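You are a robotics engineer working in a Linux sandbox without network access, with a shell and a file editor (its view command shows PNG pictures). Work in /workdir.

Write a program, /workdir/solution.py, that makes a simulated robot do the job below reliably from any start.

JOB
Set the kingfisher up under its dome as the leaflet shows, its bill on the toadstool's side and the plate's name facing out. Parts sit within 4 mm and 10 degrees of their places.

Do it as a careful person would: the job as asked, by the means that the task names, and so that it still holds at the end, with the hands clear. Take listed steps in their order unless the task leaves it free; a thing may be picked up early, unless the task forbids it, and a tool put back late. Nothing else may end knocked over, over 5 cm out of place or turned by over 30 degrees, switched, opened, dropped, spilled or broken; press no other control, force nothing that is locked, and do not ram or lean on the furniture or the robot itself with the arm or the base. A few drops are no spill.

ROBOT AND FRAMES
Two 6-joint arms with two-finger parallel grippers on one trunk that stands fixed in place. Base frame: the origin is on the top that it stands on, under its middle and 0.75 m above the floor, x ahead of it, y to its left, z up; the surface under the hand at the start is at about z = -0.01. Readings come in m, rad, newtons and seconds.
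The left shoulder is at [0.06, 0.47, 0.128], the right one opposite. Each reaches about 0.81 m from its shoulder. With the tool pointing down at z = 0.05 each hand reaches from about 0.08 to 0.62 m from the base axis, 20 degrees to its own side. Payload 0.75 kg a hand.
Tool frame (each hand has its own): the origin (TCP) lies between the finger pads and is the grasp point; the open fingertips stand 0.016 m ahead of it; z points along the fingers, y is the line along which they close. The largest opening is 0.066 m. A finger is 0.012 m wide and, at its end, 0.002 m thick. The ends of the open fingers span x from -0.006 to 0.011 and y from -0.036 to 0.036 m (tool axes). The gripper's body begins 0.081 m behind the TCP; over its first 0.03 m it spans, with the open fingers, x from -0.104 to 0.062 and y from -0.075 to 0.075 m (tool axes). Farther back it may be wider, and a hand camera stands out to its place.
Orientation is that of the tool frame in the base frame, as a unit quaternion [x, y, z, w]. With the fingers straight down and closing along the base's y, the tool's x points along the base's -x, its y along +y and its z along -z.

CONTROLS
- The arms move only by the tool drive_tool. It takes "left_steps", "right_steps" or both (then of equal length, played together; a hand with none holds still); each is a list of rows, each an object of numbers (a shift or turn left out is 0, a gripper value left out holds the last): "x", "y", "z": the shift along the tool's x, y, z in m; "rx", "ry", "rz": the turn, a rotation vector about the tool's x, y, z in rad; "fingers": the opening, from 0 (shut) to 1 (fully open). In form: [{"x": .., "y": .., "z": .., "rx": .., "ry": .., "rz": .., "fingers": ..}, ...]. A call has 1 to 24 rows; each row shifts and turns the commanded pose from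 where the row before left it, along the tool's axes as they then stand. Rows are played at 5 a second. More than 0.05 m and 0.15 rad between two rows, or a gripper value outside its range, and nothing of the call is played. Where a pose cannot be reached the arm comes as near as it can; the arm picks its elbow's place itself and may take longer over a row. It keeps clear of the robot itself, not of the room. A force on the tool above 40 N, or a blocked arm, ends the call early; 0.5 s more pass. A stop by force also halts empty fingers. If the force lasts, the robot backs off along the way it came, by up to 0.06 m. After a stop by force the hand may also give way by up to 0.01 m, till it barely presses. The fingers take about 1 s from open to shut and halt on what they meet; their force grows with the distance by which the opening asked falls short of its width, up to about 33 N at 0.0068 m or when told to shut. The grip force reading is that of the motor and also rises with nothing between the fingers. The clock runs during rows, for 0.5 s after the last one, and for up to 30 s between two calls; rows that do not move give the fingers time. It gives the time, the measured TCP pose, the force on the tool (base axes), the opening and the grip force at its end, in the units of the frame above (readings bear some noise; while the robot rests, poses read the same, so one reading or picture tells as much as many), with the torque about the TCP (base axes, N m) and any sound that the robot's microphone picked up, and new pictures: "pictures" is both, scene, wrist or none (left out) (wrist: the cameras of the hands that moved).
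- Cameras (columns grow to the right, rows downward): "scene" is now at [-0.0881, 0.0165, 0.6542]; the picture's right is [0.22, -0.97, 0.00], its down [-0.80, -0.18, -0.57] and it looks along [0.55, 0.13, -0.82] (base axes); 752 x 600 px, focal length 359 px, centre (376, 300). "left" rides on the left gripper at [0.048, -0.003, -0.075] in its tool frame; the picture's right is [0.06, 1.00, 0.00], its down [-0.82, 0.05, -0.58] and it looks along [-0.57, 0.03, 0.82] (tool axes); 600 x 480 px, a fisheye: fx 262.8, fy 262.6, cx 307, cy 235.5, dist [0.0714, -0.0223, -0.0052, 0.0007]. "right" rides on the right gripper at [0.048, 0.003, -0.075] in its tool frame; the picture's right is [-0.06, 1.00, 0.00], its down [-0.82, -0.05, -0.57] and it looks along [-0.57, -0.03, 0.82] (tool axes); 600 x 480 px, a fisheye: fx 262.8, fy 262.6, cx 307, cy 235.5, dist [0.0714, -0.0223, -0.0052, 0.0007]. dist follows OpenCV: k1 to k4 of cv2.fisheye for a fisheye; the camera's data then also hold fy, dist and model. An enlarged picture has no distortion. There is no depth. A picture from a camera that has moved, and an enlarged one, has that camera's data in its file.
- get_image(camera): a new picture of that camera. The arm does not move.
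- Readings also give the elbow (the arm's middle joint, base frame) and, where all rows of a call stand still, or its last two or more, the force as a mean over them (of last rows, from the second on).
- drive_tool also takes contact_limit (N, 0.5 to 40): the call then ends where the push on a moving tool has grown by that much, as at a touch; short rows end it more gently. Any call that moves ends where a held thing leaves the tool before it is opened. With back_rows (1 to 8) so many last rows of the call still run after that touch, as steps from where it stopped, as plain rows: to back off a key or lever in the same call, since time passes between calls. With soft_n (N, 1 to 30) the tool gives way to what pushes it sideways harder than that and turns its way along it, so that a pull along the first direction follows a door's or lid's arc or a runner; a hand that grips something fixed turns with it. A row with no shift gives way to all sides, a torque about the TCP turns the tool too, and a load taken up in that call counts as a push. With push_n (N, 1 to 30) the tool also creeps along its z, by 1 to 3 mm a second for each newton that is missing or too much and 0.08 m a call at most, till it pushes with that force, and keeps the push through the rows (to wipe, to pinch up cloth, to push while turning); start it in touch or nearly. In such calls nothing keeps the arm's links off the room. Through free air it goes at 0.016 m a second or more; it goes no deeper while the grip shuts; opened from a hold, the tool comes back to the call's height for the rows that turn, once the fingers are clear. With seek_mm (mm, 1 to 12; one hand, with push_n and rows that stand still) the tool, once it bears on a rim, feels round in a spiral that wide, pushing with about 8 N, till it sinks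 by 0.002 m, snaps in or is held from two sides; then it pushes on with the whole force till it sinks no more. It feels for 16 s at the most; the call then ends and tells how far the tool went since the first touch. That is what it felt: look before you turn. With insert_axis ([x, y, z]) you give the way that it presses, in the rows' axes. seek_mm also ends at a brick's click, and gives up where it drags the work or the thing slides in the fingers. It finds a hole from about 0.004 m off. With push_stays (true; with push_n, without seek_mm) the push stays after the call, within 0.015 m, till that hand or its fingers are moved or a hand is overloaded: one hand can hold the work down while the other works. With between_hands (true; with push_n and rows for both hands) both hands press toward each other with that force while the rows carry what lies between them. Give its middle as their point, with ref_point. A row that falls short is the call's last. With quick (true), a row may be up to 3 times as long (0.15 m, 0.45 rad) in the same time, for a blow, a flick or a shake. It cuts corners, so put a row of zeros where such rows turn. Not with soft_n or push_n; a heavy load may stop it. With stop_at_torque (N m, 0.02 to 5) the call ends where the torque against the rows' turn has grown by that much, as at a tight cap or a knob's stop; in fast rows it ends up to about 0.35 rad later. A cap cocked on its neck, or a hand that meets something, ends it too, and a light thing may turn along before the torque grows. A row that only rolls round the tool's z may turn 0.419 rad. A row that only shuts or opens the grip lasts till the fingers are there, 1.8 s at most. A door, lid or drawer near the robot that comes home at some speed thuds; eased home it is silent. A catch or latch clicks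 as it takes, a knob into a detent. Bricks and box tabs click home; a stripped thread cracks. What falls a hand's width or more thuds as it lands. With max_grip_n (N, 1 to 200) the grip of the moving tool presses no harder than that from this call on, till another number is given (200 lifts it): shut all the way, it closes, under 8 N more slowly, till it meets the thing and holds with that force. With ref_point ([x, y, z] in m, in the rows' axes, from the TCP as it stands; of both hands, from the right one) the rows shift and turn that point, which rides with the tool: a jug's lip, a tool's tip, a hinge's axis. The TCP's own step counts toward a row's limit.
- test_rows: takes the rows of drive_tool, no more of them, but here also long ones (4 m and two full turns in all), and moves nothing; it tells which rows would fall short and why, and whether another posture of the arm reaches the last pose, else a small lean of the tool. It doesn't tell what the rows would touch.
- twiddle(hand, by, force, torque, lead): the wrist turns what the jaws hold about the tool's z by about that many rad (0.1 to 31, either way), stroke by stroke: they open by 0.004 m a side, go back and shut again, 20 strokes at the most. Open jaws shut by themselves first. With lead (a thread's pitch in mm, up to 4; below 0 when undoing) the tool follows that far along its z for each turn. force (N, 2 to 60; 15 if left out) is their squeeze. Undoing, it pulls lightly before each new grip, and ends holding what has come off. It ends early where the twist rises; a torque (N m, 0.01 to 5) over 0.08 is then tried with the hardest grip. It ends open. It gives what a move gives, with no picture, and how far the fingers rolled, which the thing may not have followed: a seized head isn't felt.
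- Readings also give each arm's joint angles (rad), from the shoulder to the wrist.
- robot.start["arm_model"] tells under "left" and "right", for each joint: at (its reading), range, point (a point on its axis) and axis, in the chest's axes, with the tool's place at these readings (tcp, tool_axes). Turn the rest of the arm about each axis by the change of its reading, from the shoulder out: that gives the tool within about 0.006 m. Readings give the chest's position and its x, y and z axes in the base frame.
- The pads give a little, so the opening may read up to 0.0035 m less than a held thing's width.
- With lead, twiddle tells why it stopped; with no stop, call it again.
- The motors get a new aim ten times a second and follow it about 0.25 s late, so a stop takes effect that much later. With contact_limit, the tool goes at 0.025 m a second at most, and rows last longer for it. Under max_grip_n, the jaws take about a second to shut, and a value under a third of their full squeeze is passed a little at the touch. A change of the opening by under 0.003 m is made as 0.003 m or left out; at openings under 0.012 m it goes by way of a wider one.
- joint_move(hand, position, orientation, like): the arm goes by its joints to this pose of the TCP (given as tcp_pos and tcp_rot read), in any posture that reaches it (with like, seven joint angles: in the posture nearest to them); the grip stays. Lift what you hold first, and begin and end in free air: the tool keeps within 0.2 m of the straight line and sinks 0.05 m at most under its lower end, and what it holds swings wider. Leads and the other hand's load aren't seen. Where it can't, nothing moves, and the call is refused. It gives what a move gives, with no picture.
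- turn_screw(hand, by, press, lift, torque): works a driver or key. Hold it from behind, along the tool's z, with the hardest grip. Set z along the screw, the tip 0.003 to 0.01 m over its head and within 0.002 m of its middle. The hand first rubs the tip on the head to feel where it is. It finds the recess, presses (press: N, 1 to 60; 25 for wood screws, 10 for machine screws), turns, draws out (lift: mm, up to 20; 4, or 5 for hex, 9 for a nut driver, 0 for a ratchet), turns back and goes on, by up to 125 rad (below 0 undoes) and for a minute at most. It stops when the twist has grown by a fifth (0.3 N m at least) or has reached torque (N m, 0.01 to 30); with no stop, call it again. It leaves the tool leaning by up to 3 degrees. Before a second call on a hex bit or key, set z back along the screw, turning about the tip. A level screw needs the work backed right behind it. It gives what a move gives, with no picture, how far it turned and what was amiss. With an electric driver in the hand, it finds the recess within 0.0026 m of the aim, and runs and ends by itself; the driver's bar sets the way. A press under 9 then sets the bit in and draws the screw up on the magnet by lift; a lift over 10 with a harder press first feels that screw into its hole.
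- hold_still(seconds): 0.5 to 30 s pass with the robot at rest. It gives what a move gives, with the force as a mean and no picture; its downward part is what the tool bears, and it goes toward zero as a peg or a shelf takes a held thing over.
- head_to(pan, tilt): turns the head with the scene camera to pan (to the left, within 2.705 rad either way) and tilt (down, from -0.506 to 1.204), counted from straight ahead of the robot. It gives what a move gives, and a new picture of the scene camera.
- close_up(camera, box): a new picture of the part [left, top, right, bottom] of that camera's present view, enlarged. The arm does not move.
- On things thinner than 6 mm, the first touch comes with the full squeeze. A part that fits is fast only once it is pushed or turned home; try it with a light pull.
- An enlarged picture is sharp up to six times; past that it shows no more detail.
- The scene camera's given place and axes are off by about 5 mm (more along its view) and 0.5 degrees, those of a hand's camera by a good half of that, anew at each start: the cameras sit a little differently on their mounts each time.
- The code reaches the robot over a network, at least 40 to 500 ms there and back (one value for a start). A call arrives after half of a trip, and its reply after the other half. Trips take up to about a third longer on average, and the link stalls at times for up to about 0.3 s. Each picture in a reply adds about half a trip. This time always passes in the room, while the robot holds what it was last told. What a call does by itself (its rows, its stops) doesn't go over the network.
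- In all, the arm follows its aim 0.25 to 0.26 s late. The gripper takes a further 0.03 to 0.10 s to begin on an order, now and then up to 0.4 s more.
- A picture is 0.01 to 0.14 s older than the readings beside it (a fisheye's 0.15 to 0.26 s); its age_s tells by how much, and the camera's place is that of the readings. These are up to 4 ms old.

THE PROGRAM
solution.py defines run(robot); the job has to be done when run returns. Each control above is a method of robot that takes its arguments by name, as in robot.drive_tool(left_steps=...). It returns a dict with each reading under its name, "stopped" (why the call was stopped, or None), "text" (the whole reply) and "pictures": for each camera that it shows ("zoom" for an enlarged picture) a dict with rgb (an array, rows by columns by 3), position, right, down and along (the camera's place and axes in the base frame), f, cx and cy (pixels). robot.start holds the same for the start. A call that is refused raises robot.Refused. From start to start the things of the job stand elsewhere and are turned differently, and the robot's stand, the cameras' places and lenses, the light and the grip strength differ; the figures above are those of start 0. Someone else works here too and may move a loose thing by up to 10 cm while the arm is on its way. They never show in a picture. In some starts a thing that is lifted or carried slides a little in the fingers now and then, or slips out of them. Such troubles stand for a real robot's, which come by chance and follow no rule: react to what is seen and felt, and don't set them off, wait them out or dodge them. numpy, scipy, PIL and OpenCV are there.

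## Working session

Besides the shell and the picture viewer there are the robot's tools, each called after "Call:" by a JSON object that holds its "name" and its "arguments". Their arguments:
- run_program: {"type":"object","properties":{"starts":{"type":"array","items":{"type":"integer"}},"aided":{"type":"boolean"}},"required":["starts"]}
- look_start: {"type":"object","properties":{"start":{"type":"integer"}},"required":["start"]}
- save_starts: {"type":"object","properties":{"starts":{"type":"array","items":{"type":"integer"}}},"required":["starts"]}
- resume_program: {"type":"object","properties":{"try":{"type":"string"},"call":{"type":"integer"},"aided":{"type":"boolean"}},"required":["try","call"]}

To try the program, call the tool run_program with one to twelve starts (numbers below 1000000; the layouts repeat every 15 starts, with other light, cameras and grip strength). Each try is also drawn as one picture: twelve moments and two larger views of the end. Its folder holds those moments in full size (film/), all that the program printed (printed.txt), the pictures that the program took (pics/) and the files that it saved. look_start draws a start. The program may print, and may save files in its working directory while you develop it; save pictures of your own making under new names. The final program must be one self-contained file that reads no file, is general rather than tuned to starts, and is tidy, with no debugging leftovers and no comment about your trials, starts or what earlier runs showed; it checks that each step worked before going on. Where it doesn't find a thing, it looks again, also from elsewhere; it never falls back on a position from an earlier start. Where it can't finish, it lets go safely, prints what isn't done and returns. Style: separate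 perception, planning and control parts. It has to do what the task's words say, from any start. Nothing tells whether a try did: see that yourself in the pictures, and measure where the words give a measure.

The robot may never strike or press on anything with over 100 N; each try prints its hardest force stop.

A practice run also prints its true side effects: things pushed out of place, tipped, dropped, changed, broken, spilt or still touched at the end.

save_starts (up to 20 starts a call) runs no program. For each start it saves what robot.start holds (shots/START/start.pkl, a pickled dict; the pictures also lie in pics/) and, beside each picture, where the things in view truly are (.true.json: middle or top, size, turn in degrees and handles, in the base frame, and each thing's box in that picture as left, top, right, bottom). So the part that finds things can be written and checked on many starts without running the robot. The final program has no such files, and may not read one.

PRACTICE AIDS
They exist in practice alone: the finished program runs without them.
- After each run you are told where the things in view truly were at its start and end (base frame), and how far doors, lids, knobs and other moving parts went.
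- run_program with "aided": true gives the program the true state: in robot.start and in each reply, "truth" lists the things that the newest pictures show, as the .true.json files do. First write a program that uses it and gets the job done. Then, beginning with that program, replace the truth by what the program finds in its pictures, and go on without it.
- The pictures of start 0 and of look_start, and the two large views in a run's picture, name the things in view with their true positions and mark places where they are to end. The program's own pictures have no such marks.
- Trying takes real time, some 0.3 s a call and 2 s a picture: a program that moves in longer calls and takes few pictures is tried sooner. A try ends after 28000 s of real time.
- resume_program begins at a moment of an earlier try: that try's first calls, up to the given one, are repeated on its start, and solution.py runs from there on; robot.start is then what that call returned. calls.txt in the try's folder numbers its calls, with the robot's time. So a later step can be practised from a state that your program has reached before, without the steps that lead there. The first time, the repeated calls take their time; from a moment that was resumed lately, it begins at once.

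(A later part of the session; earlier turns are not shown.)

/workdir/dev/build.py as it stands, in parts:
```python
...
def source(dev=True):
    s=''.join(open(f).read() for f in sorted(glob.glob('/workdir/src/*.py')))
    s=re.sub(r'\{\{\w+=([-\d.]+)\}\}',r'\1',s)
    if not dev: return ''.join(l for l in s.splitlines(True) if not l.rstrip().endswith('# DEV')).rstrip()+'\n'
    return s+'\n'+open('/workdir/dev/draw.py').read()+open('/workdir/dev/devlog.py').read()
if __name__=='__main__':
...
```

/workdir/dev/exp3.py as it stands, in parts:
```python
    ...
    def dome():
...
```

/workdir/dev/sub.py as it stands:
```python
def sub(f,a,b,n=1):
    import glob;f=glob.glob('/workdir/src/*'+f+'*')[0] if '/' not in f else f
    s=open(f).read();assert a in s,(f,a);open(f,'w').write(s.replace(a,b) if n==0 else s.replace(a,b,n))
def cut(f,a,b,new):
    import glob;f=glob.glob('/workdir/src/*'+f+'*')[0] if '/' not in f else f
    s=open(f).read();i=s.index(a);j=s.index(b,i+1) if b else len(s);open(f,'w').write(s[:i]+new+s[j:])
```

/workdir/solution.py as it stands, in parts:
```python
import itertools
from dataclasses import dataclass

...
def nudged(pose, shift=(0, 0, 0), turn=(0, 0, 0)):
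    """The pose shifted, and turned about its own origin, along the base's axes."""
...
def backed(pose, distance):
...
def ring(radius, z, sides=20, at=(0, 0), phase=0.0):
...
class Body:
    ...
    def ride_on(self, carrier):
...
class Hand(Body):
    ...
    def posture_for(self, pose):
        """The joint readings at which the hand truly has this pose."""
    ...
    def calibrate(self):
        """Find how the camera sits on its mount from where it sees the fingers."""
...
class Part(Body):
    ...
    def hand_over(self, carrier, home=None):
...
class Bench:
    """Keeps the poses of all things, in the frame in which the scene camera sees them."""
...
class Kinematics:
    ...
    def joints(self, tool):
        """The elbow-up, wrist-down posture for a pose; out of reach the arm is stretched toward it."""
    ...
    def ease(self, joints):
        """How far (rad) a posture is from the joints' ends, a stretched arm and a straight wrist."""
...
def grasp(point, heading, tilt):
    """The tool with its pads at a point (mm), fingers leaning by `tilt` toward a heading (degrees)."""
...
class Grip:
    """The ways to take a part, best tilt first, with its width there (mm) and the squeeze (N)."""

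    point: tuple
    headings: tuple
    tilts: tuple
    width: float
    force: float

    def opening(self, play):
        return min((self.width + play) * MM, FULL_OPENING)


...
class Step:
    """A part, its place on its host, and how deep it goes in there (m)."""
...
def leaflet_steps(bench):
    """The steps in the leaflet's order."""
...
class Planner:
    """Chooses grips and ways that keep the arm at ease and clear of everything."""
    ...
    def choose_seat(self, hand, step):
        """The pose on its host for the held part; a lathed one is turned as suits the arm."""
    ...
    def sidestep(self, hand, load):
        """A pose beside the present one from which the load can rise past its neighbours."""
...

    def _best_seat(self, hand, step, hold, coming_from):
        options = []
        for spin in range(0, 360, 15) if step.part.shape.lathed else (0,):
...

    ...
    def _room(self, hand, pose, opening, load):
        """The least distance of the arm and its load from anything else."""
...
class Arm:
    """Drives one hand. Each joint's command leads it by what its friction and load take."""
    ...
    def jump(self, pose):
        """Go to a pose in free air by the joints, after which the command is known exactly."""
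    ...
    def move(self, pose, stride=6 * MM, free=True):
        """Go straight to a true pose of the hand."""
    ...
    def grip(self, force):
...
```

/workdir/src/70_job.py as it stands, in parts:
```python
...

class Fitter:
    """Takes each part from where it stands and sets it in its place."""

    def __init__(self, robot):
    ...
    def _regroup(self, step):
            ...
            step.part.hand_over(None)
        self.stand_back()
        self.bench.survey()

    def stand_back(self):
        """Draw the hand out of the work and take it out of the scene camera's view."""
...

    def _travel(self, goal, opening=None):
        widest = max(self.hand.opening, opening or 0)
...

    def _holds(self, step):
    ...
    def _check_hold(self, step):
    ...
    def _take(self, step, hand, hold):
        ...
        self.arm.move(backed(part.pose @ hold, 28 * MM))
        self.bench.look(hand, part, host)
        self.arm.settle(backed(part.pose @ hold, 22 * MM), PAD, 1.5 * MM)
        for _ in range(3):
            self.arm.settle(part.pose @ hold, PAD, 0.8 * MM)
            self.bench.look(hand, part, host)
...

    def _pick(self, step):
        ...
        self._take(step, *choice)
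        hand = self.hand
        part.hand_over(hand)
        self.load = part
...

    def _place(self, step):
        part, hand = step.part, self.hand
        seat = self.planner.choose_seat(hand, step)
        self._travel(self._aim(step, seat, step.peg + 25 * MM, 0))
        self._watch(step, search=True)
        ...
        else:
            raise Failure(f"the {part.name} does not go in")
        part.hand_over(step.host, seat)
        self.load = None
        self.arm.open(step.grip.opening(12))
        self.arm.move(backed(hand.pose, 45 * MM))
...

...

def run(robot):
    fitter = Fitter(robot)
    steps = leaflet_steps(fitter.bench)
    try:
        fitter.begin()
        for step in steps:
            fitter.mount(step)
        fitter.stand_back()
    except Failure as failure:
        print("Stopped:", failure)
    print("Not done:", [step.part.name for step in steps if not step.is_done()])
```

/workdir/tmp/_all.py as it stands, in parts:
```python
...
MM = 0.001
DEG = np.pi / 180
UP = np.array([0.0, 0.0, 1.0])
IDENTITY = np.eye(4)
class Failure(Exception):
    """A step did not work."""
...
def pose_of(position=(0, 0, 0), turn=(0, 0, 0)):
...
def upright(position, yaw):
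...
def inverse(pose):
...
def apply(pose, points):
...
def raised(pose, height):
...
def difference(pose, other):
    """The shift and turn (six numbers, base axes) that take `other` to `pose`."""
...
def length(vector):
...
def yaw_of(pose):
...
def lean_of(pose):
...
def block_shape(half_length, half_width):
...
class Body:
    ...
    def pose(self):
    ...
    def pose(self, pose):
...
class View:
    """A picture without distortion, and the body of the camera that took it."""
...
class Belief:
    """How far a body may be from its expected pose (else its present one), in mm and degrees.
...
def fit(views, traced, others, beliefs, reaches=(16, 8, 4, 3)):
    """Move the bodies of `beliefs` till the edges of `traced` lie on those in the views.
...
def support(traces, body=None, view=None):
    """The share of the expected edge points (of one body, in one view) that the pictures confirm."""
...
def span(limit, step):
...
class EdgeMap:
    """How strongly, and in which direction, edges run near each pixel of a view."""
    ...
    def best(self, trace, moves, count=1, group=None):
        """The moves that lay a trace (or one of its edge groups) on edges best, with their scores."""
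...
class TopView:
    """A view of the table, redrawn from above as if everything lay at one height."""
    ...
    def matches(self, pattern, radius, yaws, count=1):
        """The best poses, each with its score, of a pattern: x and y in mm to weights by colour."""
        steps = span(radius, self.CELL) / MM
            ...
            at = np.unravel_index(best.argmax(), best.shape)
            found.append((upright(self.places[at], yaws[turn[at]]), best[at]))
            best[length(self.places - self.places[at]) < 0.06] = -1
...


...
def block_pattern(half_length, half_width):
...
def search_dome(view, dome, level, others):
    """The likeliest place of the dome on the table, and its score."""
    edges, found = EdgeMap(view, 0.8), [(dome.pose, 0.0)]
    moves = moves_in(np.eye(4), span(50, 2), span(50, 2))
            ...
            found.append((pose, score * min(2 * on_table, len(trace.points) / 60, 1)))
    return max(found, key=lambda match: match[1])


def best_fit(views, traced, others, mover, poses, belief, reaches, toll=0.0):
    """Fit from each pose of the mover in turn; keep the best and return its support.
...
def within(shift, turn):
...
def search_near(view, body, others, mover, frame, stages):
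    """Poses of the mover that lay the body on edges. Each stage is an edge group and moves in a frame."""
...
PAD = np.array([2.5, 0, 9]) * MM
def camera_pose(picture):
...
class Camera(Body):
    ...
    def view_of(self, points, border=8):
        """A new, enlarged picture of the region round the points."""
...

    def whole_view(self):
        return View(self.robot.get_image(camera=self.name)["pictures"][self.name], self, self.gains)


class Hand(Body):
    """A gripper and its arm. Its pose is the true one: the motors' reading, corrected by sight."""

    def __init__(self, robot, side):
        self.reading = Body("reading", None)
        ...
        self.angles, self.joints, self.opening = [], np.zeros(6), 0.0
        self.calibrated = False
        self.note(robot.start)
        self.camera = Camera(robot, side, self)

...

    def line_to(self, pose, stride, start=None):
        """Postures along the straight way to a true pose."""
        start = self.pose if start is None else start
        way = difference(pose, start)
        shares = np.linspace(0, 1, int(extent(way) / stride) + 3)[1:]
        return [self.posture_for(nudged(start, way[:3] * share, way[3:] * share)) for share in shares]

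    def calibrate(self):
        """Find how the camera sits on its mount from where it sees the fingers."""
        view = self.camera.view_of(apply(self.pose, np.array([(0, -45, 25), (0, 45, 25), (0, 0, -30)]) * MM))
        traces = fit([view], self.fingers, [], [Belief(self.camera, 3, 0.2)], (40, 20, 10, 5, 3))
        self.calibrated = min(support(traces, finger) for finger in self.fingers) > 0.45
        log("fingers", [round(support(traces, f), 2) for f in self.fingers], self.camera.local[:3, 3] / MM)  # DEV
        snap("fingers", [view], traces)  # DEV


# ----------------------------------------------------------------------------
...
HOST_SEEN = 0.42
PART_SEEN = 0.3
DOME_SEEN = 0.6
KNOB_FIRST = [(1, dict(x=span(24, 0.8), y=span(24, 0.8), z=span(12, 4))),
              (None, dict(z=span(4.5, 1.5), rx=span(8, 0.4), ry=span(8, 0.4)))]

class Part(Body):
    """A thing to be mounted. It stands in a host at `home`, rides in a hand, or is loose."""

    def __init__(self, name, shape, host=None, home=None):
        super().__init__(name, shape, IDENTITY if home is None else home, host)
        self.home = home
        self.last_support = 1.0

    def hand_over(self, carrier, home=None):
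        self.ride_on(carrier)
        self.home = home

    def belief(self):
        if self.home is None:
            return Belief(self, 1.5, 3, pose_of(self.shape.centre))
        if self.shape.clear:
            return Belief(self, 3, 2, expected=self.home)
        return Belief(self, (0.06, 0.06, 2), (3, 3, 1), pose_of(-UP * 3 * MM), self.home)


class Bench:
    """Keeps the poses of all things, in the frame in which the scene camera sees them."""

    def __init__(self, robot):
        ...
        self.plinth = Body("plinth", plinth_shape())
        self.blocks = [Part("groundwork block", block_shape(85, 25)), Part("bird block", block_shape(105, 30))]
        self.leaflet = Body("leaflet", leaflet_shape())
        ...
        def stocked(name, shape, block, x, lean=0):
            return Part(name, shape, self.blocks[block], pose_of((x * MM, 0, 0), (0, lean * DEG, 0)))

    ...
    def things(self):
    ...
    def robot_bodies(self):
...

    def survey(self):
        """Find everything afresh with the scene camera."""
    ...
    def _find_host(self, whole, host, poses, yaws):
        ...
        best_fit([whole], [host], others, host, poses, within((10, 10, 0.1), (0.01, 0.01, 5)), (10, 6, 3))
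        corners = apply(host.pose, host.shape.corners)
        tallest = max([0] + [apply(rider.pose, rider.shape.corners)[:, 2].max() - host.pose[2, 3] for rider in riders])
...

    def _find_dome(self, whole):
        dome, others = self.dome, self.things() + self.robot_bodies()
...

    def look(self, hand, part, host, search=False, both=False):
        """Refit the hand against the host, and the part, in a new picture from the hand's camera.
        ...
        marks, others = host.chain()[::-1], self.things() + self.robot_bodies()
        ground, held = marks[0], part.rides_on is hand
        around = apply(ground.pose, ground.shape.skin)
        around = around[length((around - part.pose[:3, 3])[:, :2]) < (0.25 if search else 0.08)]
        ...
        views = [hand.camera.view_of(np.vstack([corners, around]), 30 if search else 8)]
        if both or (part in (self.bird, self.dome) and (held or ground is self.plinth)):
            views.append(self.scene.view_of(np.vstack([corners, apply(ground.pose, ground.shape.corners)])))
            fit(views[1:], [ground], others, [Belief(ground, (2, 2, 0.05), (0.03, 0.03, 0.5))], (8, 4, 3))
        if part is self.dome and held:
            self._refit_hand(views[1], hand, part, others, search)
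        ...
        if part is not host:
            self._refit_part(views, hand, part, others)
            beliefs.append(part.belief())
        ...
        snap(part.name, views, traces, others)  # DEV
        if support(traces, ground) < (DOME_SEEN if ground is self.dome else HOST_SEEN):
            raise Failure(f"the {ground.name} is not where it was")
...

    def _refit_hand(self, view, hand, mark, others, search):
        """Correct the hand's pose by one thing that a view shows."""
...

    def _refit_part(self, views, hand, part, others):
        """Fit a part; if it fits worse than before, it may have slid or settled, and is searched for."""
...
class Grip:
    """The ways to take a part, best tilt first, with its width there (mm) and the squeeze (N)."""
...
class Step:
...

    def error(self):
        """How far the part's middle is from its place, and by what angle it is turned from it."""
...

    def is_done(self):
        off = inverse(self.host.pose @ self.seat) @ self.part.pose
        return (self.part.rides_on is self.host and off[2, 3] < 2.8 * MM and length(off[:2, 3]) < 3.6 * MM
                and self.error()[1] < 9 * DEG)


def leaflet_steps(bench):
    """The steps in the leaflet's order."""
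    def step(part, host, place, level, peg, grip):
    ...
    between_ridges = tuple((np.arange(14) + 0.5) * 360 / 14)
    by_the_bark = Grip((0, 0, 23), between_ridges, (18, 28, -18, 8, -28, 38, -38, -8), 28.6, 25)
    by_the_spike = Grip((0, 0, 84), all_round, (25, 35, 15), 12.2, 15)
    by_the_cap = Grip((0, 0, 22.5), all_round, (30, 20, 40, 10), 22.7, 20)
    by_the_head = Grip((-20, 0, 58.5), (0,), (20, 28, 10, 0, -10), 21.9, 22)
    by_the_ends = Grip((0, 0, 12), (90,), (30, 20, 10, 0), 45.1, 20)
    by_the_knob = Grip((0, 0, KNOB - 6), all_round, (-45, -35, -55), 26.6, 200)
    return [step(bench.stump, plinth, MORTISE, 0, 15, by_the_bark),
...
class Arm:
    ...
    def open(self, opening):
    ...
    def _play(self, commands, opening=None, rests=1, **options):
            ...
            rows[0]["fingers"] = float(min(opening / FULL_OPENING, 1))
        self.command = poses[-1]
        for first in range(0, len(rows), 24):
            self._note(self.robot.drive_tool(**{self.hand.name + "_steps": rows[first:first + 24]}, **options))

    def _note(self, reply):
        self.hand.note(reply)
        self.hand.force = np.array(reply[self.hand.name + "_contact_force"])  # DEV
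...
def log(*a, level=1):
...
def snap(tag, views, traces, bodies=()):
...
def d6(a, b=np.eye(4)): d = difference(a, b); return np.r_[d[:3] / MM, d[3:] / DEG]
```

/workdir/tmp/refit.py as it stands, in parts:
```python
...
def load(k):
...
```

```bash
cd /workdir && grep -h -E "^\[[0-9]+ [0-9]+s\] (plinth|groundwork block|bird block) \[" runs/017*/log.txt runs/021*/log.txt | python3 -c "
import sys,re,collections,numpy as np
D=collections.defaultdict(list)
for l in sys.stdin:
    h='P' if '] plinth' in l else 'B'
    for n,v in re.findall(r\"\('([a-z ]+)', ([\d.]+)\)\",l): D[n,h].append(float(v))
for k,v in sorted(D.items()): print(k,len(v),np.percentile(v,[0,10,50]).round(2))
"; grep -h -E "^\[[0-9]+ [0-9]+s\] (dome 0|fingers)" runs/017*/log.txt runs/021*/log.txt | sed 's/np.float64//g' | awk '{print $3,$4,$5}' | cut -c1-26 | tr '\n' ';' | cut -c1-1200; cat dev/devlog.py
```

```text
('bird', 'B') 37 [0.74 0.75 0.77]
('bird', 'P') 2 [0.45 0.47 0.55]
('bird block', 'B') 39 [0.72 0.73 0.89]
('bulrush', 'B') 58 [0.81 0.83 0.85]
('bulrush', 'P') 20 [0.39 0.58 0.62]
('groundwork block', 'B') 39 [0.87 0.89 0.89]
('plate', 'B') 37 [0.76 0.78 0.8 ]
('plate', 'P') 1 [0.84 0.84 0.84]
('plinth', 'P') 39 [0.7  0.82 0.84]
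('stump', 'B') 27 [0.63 0.66 0.7 ]
('stump', 'P') 10 [0.24 0.72 0.81]
('toadstool', 'B') 29 [0.6  0.63 0.66]
('toadstool', 'P') 10 [0.2  0.65 0.72]
fingers [(0.84), (0.82)];dome 0.80 [288.5;fingers [(0.84), (0.82)];dome 0.84 [261.;fingers [(0.85), (0.81)];dome 0.85 [;dome 0.86 [;fingers [(0.83), (0.81)];dome 0.84 [185.1;fingers [(0.83), (0.85)];dome 0.83 [205.;dome 0.83 [205.;dome 0.83 [205.;dome 0.82 [204.9;dome 0.83 [205.;dome 0.82 [205.;dome 0.83 [205.;dome 0.83 [205.;fingers [(0.83), (0.84)];dome 0.83 [;fingers [(0.85), (0.82)];dome 0.79 [;dome 0.79 [;dome 0.79 [;dome 0.78 [;dome 0.78 [;dome 0.79 [;dome 0.79 [;dome 0.79 [;fingers [(0.83), (0.85)];dome 0.86 [;dome 0.86 [339.5;fingers [(0.85), (0.77)];dome 0.86 [281.6;dome 0.86 [281.5;fingers [(0.83), (0.83)];dome 0.85 [;dome 0.73 [276.9;dome 0.85 [;fingers [(0.84), (0.82)];dome 0.86 [;dome 0.86 [;fingers [(0.84), (0.82)];dome 0.82 [278.8;dome 0.84 [278.3;fingers [(0.84), (0.81)];dome 0.85 [;fingers [(0.85), (0.82)];dome 0.85 [;fingers [(0.83), (0.85)];dome 0.83 [205.;dome 0.83 [205.;fingers [(0.85), (0.82)];dome 0.79 [;dome 0.78 [;
import pickle as _pk, os as _os, time as _time
np.set_printoptions(suppress=True, precision=1, linewidth=220)
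_LOG = None
def log(*a, level=1):
    global _LOG
    if _LOG is None: _LOG = open('log.txt', 'w')
    print(('' if level == 1 else '~') + f'[{_ST["n"]} {_ST["t"]:.0f}s]', *[f'{x:.2f}' if isinstance(x, float) else x for x in a], file=_LOG, flush=True)
_ST = dict(n=0, t=0.0, snap=0, truth=None)
class Spy:
    def __init__(s, robot): s._r = robot; s.start = robot.start; s.Refused = robot.Refused
    def __getattr__(s, name):
        def f(**k):
            _ST['n'] += 1
            r = getattr(s._r, name)(**k)
            _ST['t'] = r.get('t', _ST['t'])
            if r.get('truth'): _ST['truth'] = r['truth']
            extra = {a: b for a, b in r.items() if not a.startswith(('left_', 'right_', 'chest', 'head', 'left joints', 'right joints')) and a not in ('text', 't', 'pictures', 'truth', 'taken') and 'times;' not in a and b is not None}
            if extra: log('REPLY', name, extra)
            return r
        return f
def snap(tag, views, traces, bodies=()):
    _os.makedirs('snap', exist_ok=True)
    n = f'snap/{_ST["n"]:04d}_{tag.replace(" ", "_")}'
    ims = [draw(v, traces) for v in views]
    cv2.imwrite(n + '.jpg', np.hstack([cv2.resize(i, (int(i.shape[1] * 600 / i.shape[0]), 600)) for i in ims]), [1, 88])
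    _pk.dump(dict(views=[dict(jpg=cv2.imencode('.jpg', np.clip(v.rgb, 0, 255).astype(np.uint8), [1, 97, cv2.IMWRITE_JPEG_SAMPLING_FACTOR, cv2.IMWRITE_JPEG_SAMPLING_FACTOR_444])[1], f=v.f, cx=v.centre[0] + .5, cy=v.centre[1] + .5, pose=v.camera.pose, name=v.camera.name) for v in views],
                  bodies=[(b.name, b.pose) for b in bodies]), open(n + '.pkl', 'wb'))
def d6(a, b=np.eye(4)): d = difference(a, b); return np.r_[d[:3] / MM, d[3:] / DEG]
```

```bash
cd /workdir && python3 - <<'E'
import sys;sys.path.insert(0,'dev')
from sub import *
cut('45_','class Part(Body):','    def belief(self):','''class Part(Body):
    """A thing to be mounted. It rides in a hand, or stands at one of its `homes`.

    These are its poses by host; the host None is the table.
    """

    def __init__(self, name, shape):
        super().__init__(name, shape)
        self.homes = {}
        self.last_support = 1.0

    @property
    def held(self):
        return isinstance(self.rides_on, Hand)

    def stand_on(self, host, home):
        self.rides_on, self.local, self.homes[host], self.last_support = host, home, home, 1.0
        return self

''')
cut('45_','    def belief(self):','class Bench:','''    def belief(self):
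        if self.held:
            return Belief(self, 1.5, 3, pose_of(self.shape.centre))
        if self.shape.clear:
            return Belief(self, 2.5, 2 if self.rides_on else 0.5, expected=self.homes[self.rides_on])
        return Belief(self, (0.06, 0.06, 2), (3, 3, 1), pose_of(-UP * 3 * MM), self.homes[self.rides_on])


''')
sub('45_','''            return Part(name, shape, self.blocks[block], pose_of((x * MM, 0, 0), (0, lean * DEG, 0)))''',
'''            return Part(name, shape).stand_on(self.blocks[block], pose_of((x * MM, 0, 0), (0, lean * DEG, 0)))''')
cut('45_','    def survey(self):','        corners = apply(host.pose, host.shape.corners)','''    def survey(self, doubted=None):
        """Find everything afresh with the scene camera; a `doubted` part may have got anywhere."""
        whole = self.scene.whole_view()
        found = TopView(whole, self.level + 25 * MM).matches(plinth_pattern, 0.095, [yaw_of(self.plinth.pose)], 2)
        self._find_host(whole, self.plinth, [raised(pose, 5 * MM) for pose in found], np.arange(360))
        self.level = self.plinth.pose[2, 3] + self.plinth.shape.corners[:, 2].min()
        top, taken = TopView(whole, self.level + 12 * MM), self.plinth
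        for block in self.blocks:
            pattern = block_pattern(*block.shape.corners.max(0)[:2] / MM)
            found = top.matches(pattern, 0.14, np.arange(0, 180, 5) * DEG, 4)
            poses = [raised(pose, 12 * MM) for pose in found if length((pose - taken.pose)[:2, 3]) > 0.05]
            self._find_host(whole, block, [block.pose] + poses, np.array([0, 180]))
            taken = block
        found = TopView(whole, self.level).matches(leaflet_pattern, 0.27, np.arange(0, 360, 4) * DEG, 3)
        best_fit([whole], [self.leaflet], self.robot_bodies(), self.leaflet, found,
                 within((15, 15, 2), (0.3, 0.3, 4)), (12, 6, 3))
        log("leaflet", d6(self.leaflet.pose))  # DEV
        for part in [self.dome] + self.parts:
            if part.rides_on is None or (part is doubted and not part.held):
                self._find_part(whole, part)
        snap("whole", [whole], fit([whole], self.things(), self.robot_bodies(), [], (3,)), self.things() + self.robot_bodies())  # DEV

    def _find_host(self, whole, host, poses, yaws):
        """Fit the plinth or a block, and the parts that stand in it."""
        riders, others = self.riders(host), self.robot_bodies()
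        best_fit([whole], [host], others, host, poses, within((10, 10, 0.1), (0.01, 0.01, 5)), (10, 6, 3))
''')
cut('45_','    def _find_dome(self, whole):','    def look(','''    def _find_part(self, whole, part):
        """Find a part where it is believed to be, else in another of its homes, else anywhere on the table."""
        believed = part.rides_on, part.local
        homes = sorted(part.homes.items(), key=lambda home: home[0] is not part.rides_on)
        if any(self._shows(part.stand_on(*home)) for home in homes):
            return
        if part is self.dome:
            poses = search_dome(whole, part, self.level, self.things() + self.robot_bodies())
            if any(self._shows(part.stand_on(None, pose)) for pose in poses):
                return
        part.rides_on, part.local = believed
        if part.rides_on is None:
            raise Failure(f"the {part.name} is not to be seen")

    def _shows(self, part):
        view = self.scene.view_of(apply(part.pose, part.shape.corners), 15)
        part.last_support = self._refit_part([view], part, self.things() + self.robot_bodies())
        log("shows", part.name, part.rides_on and part.rides_on.name, part.last_support, d6(part.pose))  # DEV
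        snap(part.name, [view], fit([view], [part], self.things() + self.robot_bodies(), [], (3,)), self.things() + self.robot_bodies())  # DEV
        return part.last_support > (DOME_SEEN if part is self.dome else PART_FOUND)

''')
sub('45_','PART_SEEN = 0.3\n','PART_SEEN = 0.3\nPART_FOUND = 0.5\n')
sub('45_','''        ground, held = marks[0], part.rides_on is hand
''','''        ground, before = marks[0], [(body, body.local) for body in (hand, part, *marks)]
''')
sub('45_','(held or ground is self.plinth)','(part.held or ground is self.plinth)')
sub('45_','if part is self.dome and held:','if part is self.dome and part.held:')
sub('45_','self._refit_part(views, hand, part, others)','self._refit_part(views, part, others)')
cut('45_','        if support(traces, ground) < (DOME_SEEN','    def _refit_hand','''        moved = support(traces, ground) < (DOME_SEEN if ground is self.dome else HOST_SEEN) or hand.is_far_off()
        if moved or part.last_support < PART_SEEN:
            for body, local in before:
                body.local = local
            raise Failure(f"the {(ground if moved else part).name} is not where it was")

''')
cut('45_','    def _refit_part(',None,'''    def _refit_part(self, views, part, others):
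        """Fit a part and return its support; if that has fallen, it may have slid, and is searched for."""
        start = part.pose
        found = best_fit(views, [part], others, part, [start], Part.belief, (6, 4, 3))
        if found > part.last_support - 0.05:
            return found
        if part.held and part is self.dome:
            ranges = dict(x=span(10, 2), z=span(10, 2), rx=span(2.25, 0.75), ry=span(9, 0.5))
        elif part.held:
            ranges = dict(x=span(10, 1), y=span(1, 1), z=span(14, 2), ry=span(21, 1.5))
        elif part is self.dome:
            ranges = dict(x=span(25, 0.7), y=span(25, 0.7))
        else:
            ranges = dict(z=span(10, 1), rx=span(9, 1), ry=span(9, 1))
        poses, part.pose = [start, part.pose], start
        frame = part.rides_on.pose @ pose_of(PAD) if part.held else start
        for view in views:
            poses += search_near(view, part, others, part, frame, [(None, ranges)])
        return best_fit(views, [part], others, part, poses, Part.belief, (6, 4, 3), toll=0.012)


''')
sub('45_','''[Part("groundwork block", block_shape(85, 25)), Part("bird block", block_shape(105, 30))]''','''[Part("groundwork block", block_shape(85, 25)), Part("bird block", block_shape(105, 30))]''')
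# search
sub('35_','"""The best poses, each with its score, of a pattern','"""The best poses of a pattern')
sub('35_','found.append((upright(self.places[at], yaws[turn[at]]), best[at]))','found.append(upright(self.places[at], yaws[turn[at]]))')
sub('35_','''    """The likeliest place of the dome on the table, and its score."""
    edges, found = EdgeMap(view, 0.8), [(dome.pose, 0.0)]''','''    """The likeliest poses of the dome on the table."""
    edges, found = EdgeMap(view, 0.8), []''')
sub('35_','''    return max(found, key=lambda match: match[1])
''','''    return [pose for pose, _ in sorted(found, key=lambda match: -match[1])[:5]]
''')
# eyes
sub('40_','''    def whole_view(self):
        return View(self.robot.get_image(camera=self.name)["pictures"][self.name], self, self.gains)
''','''    def whole_view(self):
        return View(self.robot.get_image(camera=self.name)["pictures"][self.name], self, self.gains)

    def turn(self, pan, tilt):
        """Turn the head by these angles from the way it looked at first."""
        pan, tilt = np.add(self.robot.start["head pan, tilt"], (pan, tilt)).tolist()
        self.pose = camera_pose(self.robot.head_to(pan=pan, tilt=min(tilt, 1.2))["pictures"][self.name])
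''')
sub('40_','        self.calibrated = False\n','        self.leeway = 22 * MM\n')
sub('40_','''    def line_to(self, pose, stride, start=None):
        """Postures along the straight way to a true pose."""
        start = self.pose if start is None else start
        way = difference(pose, start)
''','''    def is_far_off(self):
        """Whether sight corrects the reading so much that a thing was rather moved; each doubt widens the leeway."""
        far = length(self.local[:3, 3]) > self.leeway
        self.leeway += 5 * MM * far
        return far

    def line_to(self, pose, stride):
        """Postures along the straight way to a true pose."""
        start, way = self.pose, difference(pose, self.pose)
''')
sub('40_','''        """Find how the camera sits on its mount from where it sees the fingers."""
''','''        """Find how the camera sits on its mount from where it sees the fingers; tell whether it saw them."""
        mount = self.camera.local
''')
sub('40_','''        self.calibrated = min(support(traces, finger) for finger in self.fingers) > 0.45
''','''        seen = min(support(traces, finger) for finger in self.fingers) > 0.45
        if not seen:
            self.camera.local = mount
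''')
sub('40_','''        snap("fingers", [view], traces)  # DEV
''','''        snap("fingers", [view], traces)  # DEV
        return seen
''')
# plan
sub('55_','Grip((0, 0, 23), between','Grip((0, 0, 21), between')
sub('55_','Grip((0, 0, 84)','Grip((0, 0, 80)')
sub('55_','Grip((0, 0, 22.5)','Grip((0, 0, 20)')
sub('55_','Grip((-20, 0, 58.5)','Grip((-21, 0, 55)')
sub('55_','Grip((0, 0, 12), (90,)','Grip((0, 0, 11), (90,)')
sub('55_','KNOB - 6)','KNOB - 7.5)')
cut('55_','    def error(self):','def leaflet_steps','''    def is_done(self):
        off = inverse(self.host.pose @ self.seat) @ self.part.pose
        angle = lean_of(off) if self.part.shape.lathed else length(difference(off, IDENTITY)[3:])
        return (self.part.rides_on is self.host and off[2, 3] < 2.8 * MM and length(off[:2, 3]) < 3.6 * MM
                and angle < 9 * DEG)


''')
# arm
sub('60_','''        self.command = poses[-1]
        for first in range(0, len(rows), 24):
            self._note(self.robot.drive_tool(**{self.hand.name + "_steps": rows[first:first + 24]}, **options))
''','''        for first in range(0, len(rows), 24):
            reply = self.robot.drive_tool(**{self.hand.name + "_steps": rows[first:first + 24]}, **options)
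            self.command = poses[min(first + 24, len(rows))]
            self._note(reply)
''')
E
grep -n "on_level" src/*.py | head; python3 - <<'E'
import pickle,glob
s=pickle.load(open(sorted(glob.glob('/workdir/shots/*/start.pkl'))[0],'rb'));print([k for k in s])
E
```

```text
src/30_track.py:61:    def on_level(self, pixels, z):
['stopped', 'text', 't', 'left_tcp_pos', 'left_tcp_rot', 'left_contact_force', 'left_wrist_torque', 'left_opening', 'left_gripper_force', 'left_joint angles', 'left_elbow', 'right_tcp_pos', 'right_tcp_rot', 'right_contact_force', 'right_wrist_torque', 'right_opening', 'right_gripper_force', 'right_joint angles', 'right_elbow', 'chest position', 'chest axes', 'head pan, tilt', 'pictures', 'arm_model']
```

```bash
cd /workdir && python3 - <<'E'
import json,glob,numpy as np,pickle
for i in range(15):
    f=glob.glob(f'shots/{i}/pics/*scene*.true.json')
    if not f: continue
    T=json.load(open(f[0]));T=T['things'] if isinstance(T,dict) and 'things' in T else T
    s=pickle.load(open(f'shots/{i}/start.pkl','rb'))
    if i==0: print(str(T)[:500])
    items=T.items() if isinstance(T,dict) else [(t['name'],t) for t in T]
    print(i,' '.join(f"{n[:7]}{tuple(int(x*100) for x in (t.get('middle') or t.get('top'))[:2])}".replace(' ','') for n,t in items if any(k in n for k in('block','dome','plinth','leaf','table','tray'))),np.round(s['left_tcp_pos'],2),np.round(s['right_tcp_pos'],2))
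E
```

```text
[{'name': 'stump', 'centre': [0.17, 0.345, 0.023], 'size': [0.03, 0.03, 0.047], 'yaw': -101.0, 'tilt': 0, 'foot_top_z': [-0.001, 0.046], 'box': [230, 334, 252, 357]}, {'name': 'bulrush', 'centre': [0.326, 0.369, 0.057], 'size': [0.013, 0.013, 0.116], 'yaw': -109.0, 'tilt': 0, 'foot_top_z': [-0.001, 0.115], 'box': [247, 252, 264, 286]}, {'name': 'bulrush', 'centre': [0.306, 0.312, 0.057], 'size': [0.013, 0.013, 0.116], 'yaw': -109.0, 'tilt': 0, 'foot_top_z': [-0.001, 0.115], 'box': [269, 264, 285Traceback (most recent call last):
  File "<stdin>", line 9, in <module>
  File "<stdin>", line 9, in <genexpr>
TypeError: 'NoneType' object is not subscriptable
```

View /workdir/start0/pics/000_scene.png

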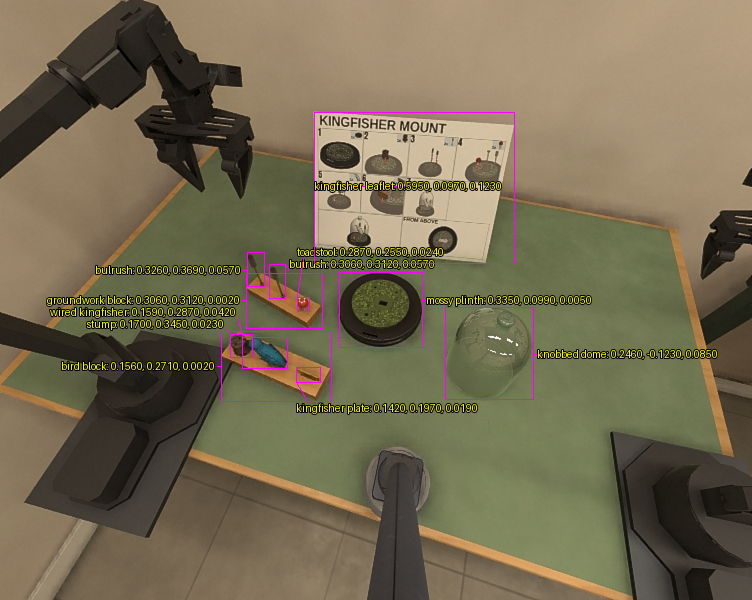

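```bash
cd /workdir && python3 - <<'E'
import sys;sys.path.insert(0,'dev')
from sub import *
sub('55_','''    """The ways to take a part, best tilt first, with its width there (mm) and the squeeze (N)."""''','''    """The ways to take a part, best tilt first; its width there and the play to let go with (mm); the squeeze (N)."""''')
sub('55_','    force: float\n','    force: float\n    play: float = 12\n')
sub('55_','Grip((-21, 0, 55), (0,), (20, 28, 10, 0, -10), 21.9, 22)','Grip((-21.5, 0, 54.5), (0,), (20, 28, 10, 0, -10), 22.4, 22, play=9)')
sub('55_','step.grip.opening(12))','step.grip.opening(step.grip.play))')
sub('55_','''    def _best_seat(''','''    def resting_pose(self, hand, load):
        """A pose of the hand in which its load touches a free spot of the table near the plinth."""
        def merit(pose):
            return min(self._room(hand, raised(pose, 15 * MM), hand.opening, load),
                       hand.kinematics.ease(hand.posture_for(pose)) / 10)

        corners = apply(load.pose, load.shape.corners)
        foot = np.r_[corners.mean(0)[:2], corners[:, 2].min()]
        spots = ring(0.18, self.bench.level, 16, at=self.bench.plinth.pose[:2, 3])
        return max((nudged(hand.pose, spot - foot) for spot in spots), key=merit)

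    def _best_seat(''')
sub('45_','''                body.local = local
            raise''','''                body.local = local
            part.last_support = 1.0
            raise''')
cut('70_','class Fitter:','    def _travel(','''HEAD_TURNS = ((0.3, 0.1), (-0.3, 0.1), (0, -0.15), (0, 0))


def rest_pose(hand):
    """Beside the work, where the hand hides nothing from the scene camera."""
    return grasp((320, 540 * np.sign(hand.kinematics.shoulder[1]), 250), 0, -15)


class Fitter:
    """Takes each part from where it stands and sets it in its place."""

    def __init__(self, robot):
        self.bench = Bench(robot)
        self.planner = Planner(self.bench)
        self.arms = {hand: Arm(robot, hand) for hand in self.bench.hands}
        self.mishaps = (Failure, robot.Refused)
        self.hand = self.bench.hands[0]
        self.slidable = list(self.bench.blocks)

    @property
    def arm(self):
        return self.arms[self.hand]

    @property
    def load(self):
        return next((part for part in [self.bench.dome] + self.bench.parts if part.held), None)

    def begin(self):
        self._ready_hand()
        self._survey()

    def mount(self, step):
        """Do one step; after a mishap, look at everything afresh and go on from there."""
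        trouble = None
        for _ in range(8):
            try:
                if trouble:
                    self._regroup(step)
                if not step.is_done():
                    if not step.part.held:
                        self._pick(step)
                    self._place(step)
                log("RESULT", step.part.name, step.is_done(), d6(inverse(step.host.pose @ step.seat) @ step.part.pose))  # DEV
                if step.is_done():
                    return
                raise Failure(f"the {step.part.name} does not stay in its place")
            except self.mishaps as mishap:
                log("FAILURE", mishap)  # DEV
                trouble = mishap
        raise trouble

    def put_back(self, step):
        """Give up a held part: into the hole that it came from, or else onto the table."""
        part = step.part
        host, home = next(iter(part.homes.items()))
        if host is not None:
            with contextlib.suppress(*self.mishaps):
                self._place(Step(part, host, home, step.peg, step.grip))
        if part.held:
            pose = self.planner.resting_pose(self.hand, part)
            self._travel(raised(pose, 0.04))
            with contextlib.suppress(*self.mishaps):
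                self.arm.move(pose, 3 * MM, free=False)
            part.ride_on(None)
            self.arm.open(step.grip.opening(20))

    def stand_back(self):
        """Draw the hand out of the work and take it out of the scene camera's view."""
        rest = rest_pose(self.hand)
        if self.load is not None:
            rest = nudged(self.hand.pose, rest[:3, 3] - self.hand.pose[:3, 3], -UP * self.hand.joints[0])
        elif self.hand.pose[2, 3] < 0.24:
            self.arm.move(backed(self.hand.pose, 30 * MM), free=False)
        self._travel(rest)
        self.arm.jump(self.arm.command)

    def _regroup(self, step):
        if step.part.held and not self._holds(step):
            step.part.ride_on(None)
        self.stand_back()
        self.hand.local = IDENTITY
        self._survey(step.part)

    def _survey(self, doubted=None):
        """Survey the table; where that fails, park the idle hand, turn the head and look again."""
        for turn in HEAD_TURNS:
            with contextlib.suppress(Failure):
                return self.bench.survey(doubted)
            log("NOTE survey failed")  # DEV
            for hand, arm in self.arms.items():
                if hand is not self.hand:
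                    arm.jump(rest_pose(hand))
            self.bench.scene.turn(*turn)
        return self.bench.survey(doubted)

    def _ready_hand(self):
        for shift in (0, 0.06, 0.12):
            self.arm.jump(nudged(rest_pose(self.hand), (shift, 0, 0)))
            if self.hand.calibrate():
                return
        raise Failure(f"the {self.hand.name} hand's camera does not show the fingers")

''')
sub('70_','''            self.stand_back()
            self.bench.survey()

    def _take''','''            self.stand_back()
            self._survey()

    def _take''')
cut('70_','''        hand = self.hand
        part.hand_over(hand)''','    def _place(','''        self._draw_out(step, host)

    def _draw_out(self, step, host):
        """Lift the gripped part till it is seen to be clear of its hole, and step clear of its neighbours."""
        part, hand, clear = step.part, self.hand, step.part.pose[2, 3] + step.peg + 6 * MM
        part.ride_on(hand)
        while clear - part.pose[2, 3] > 3.5 * MM:
            self.arm.move(raised(hand.pose, clear - part.pose[2, 3]), 3 * MM, free=False)
            self._check_hold(step)
            if host is not part:
                self.bench.look(hand, part, host)
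        aside = self.planner.sidestep(hand, part)
        if aside is not None:
            self.arm.move(aside)

''')
sub('70_','''        seat = self.planner.choose_seat(hand, step)
''','''        seat = part.homes[step.host] = self.planner.choose_seat(hand, step)
''')
sub('70_','''        part.hand_over(step.host, seat)
        self.load = None
        self.arm.open(step.grip.opening(12))''','''        part.ride_on(step.host)
        self.arm.open(step.grip.opening(step.grip.play))''')
cut('70_','def run(robot):',None,'''def run(robot):
    fitter = Fitter(robot)
    steps = leaflet_steps(fitter.bench)
    try:
        fitter.begin()
        for step in steps:
            fitter.mount(step)
    except fitter.mishaps as mishap:
        print("Stopped:", mishap)
    try:
        for step in steps:
            if step.part.held:
                fitter.put_back(step)
        fitter.stand_back()
    except fitter.mishaps as mishap:
        print("The hand could not be drawn clear:", mishap)
    missing = [step.part.name for step in steps if not step.is_done()]
    print("Not mounted: " + ", ".join(missing) if missing else "The kingfisher stands under its dome.")
''')
sub('10_','import itertools\n','import contextlib\nimport itertools\n')
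E
sed -i 's/        while clear - part.pose\[2, 3\] > 3.5 \* MM:/        for _ in range(4):/' src/70_job.py && python3 - <<'E'
import sys;sys.path.insert(0,'/workdir/dev')
from sub import *
sub('70_','''                self.bench.look(hand, part, host)
        aside''','''                self.bench.look(hand, part, host)
            if clear - part.pose[2, 3] < 3.5 * MM:
                break
        aside''')
E
python3 dev/build.py; python3 -m pyflakes solution.py 2>&1 | head; grep -n "hand_over\|\.home\b\|self.load =" src/*.py
```

```text
python3.13: No module named pyflakes
```

```bash
cd /workdir && python3 - <<'E'
import sys;sys.path.insert(0,'/workdir/dev')
from sub import *
sub('70_','''        if step.part.held and not self._holds(step):
            step.part.ride_on(None)
        self.stand_back()''','''        if step.part.held:
            self.arm.grip(step.grip.force)
            if not self._holds(step):
                step.part.ride_on(None)
        self.stand_back()''')
E
python3 dev/build.py
```

```text
(no output)
```

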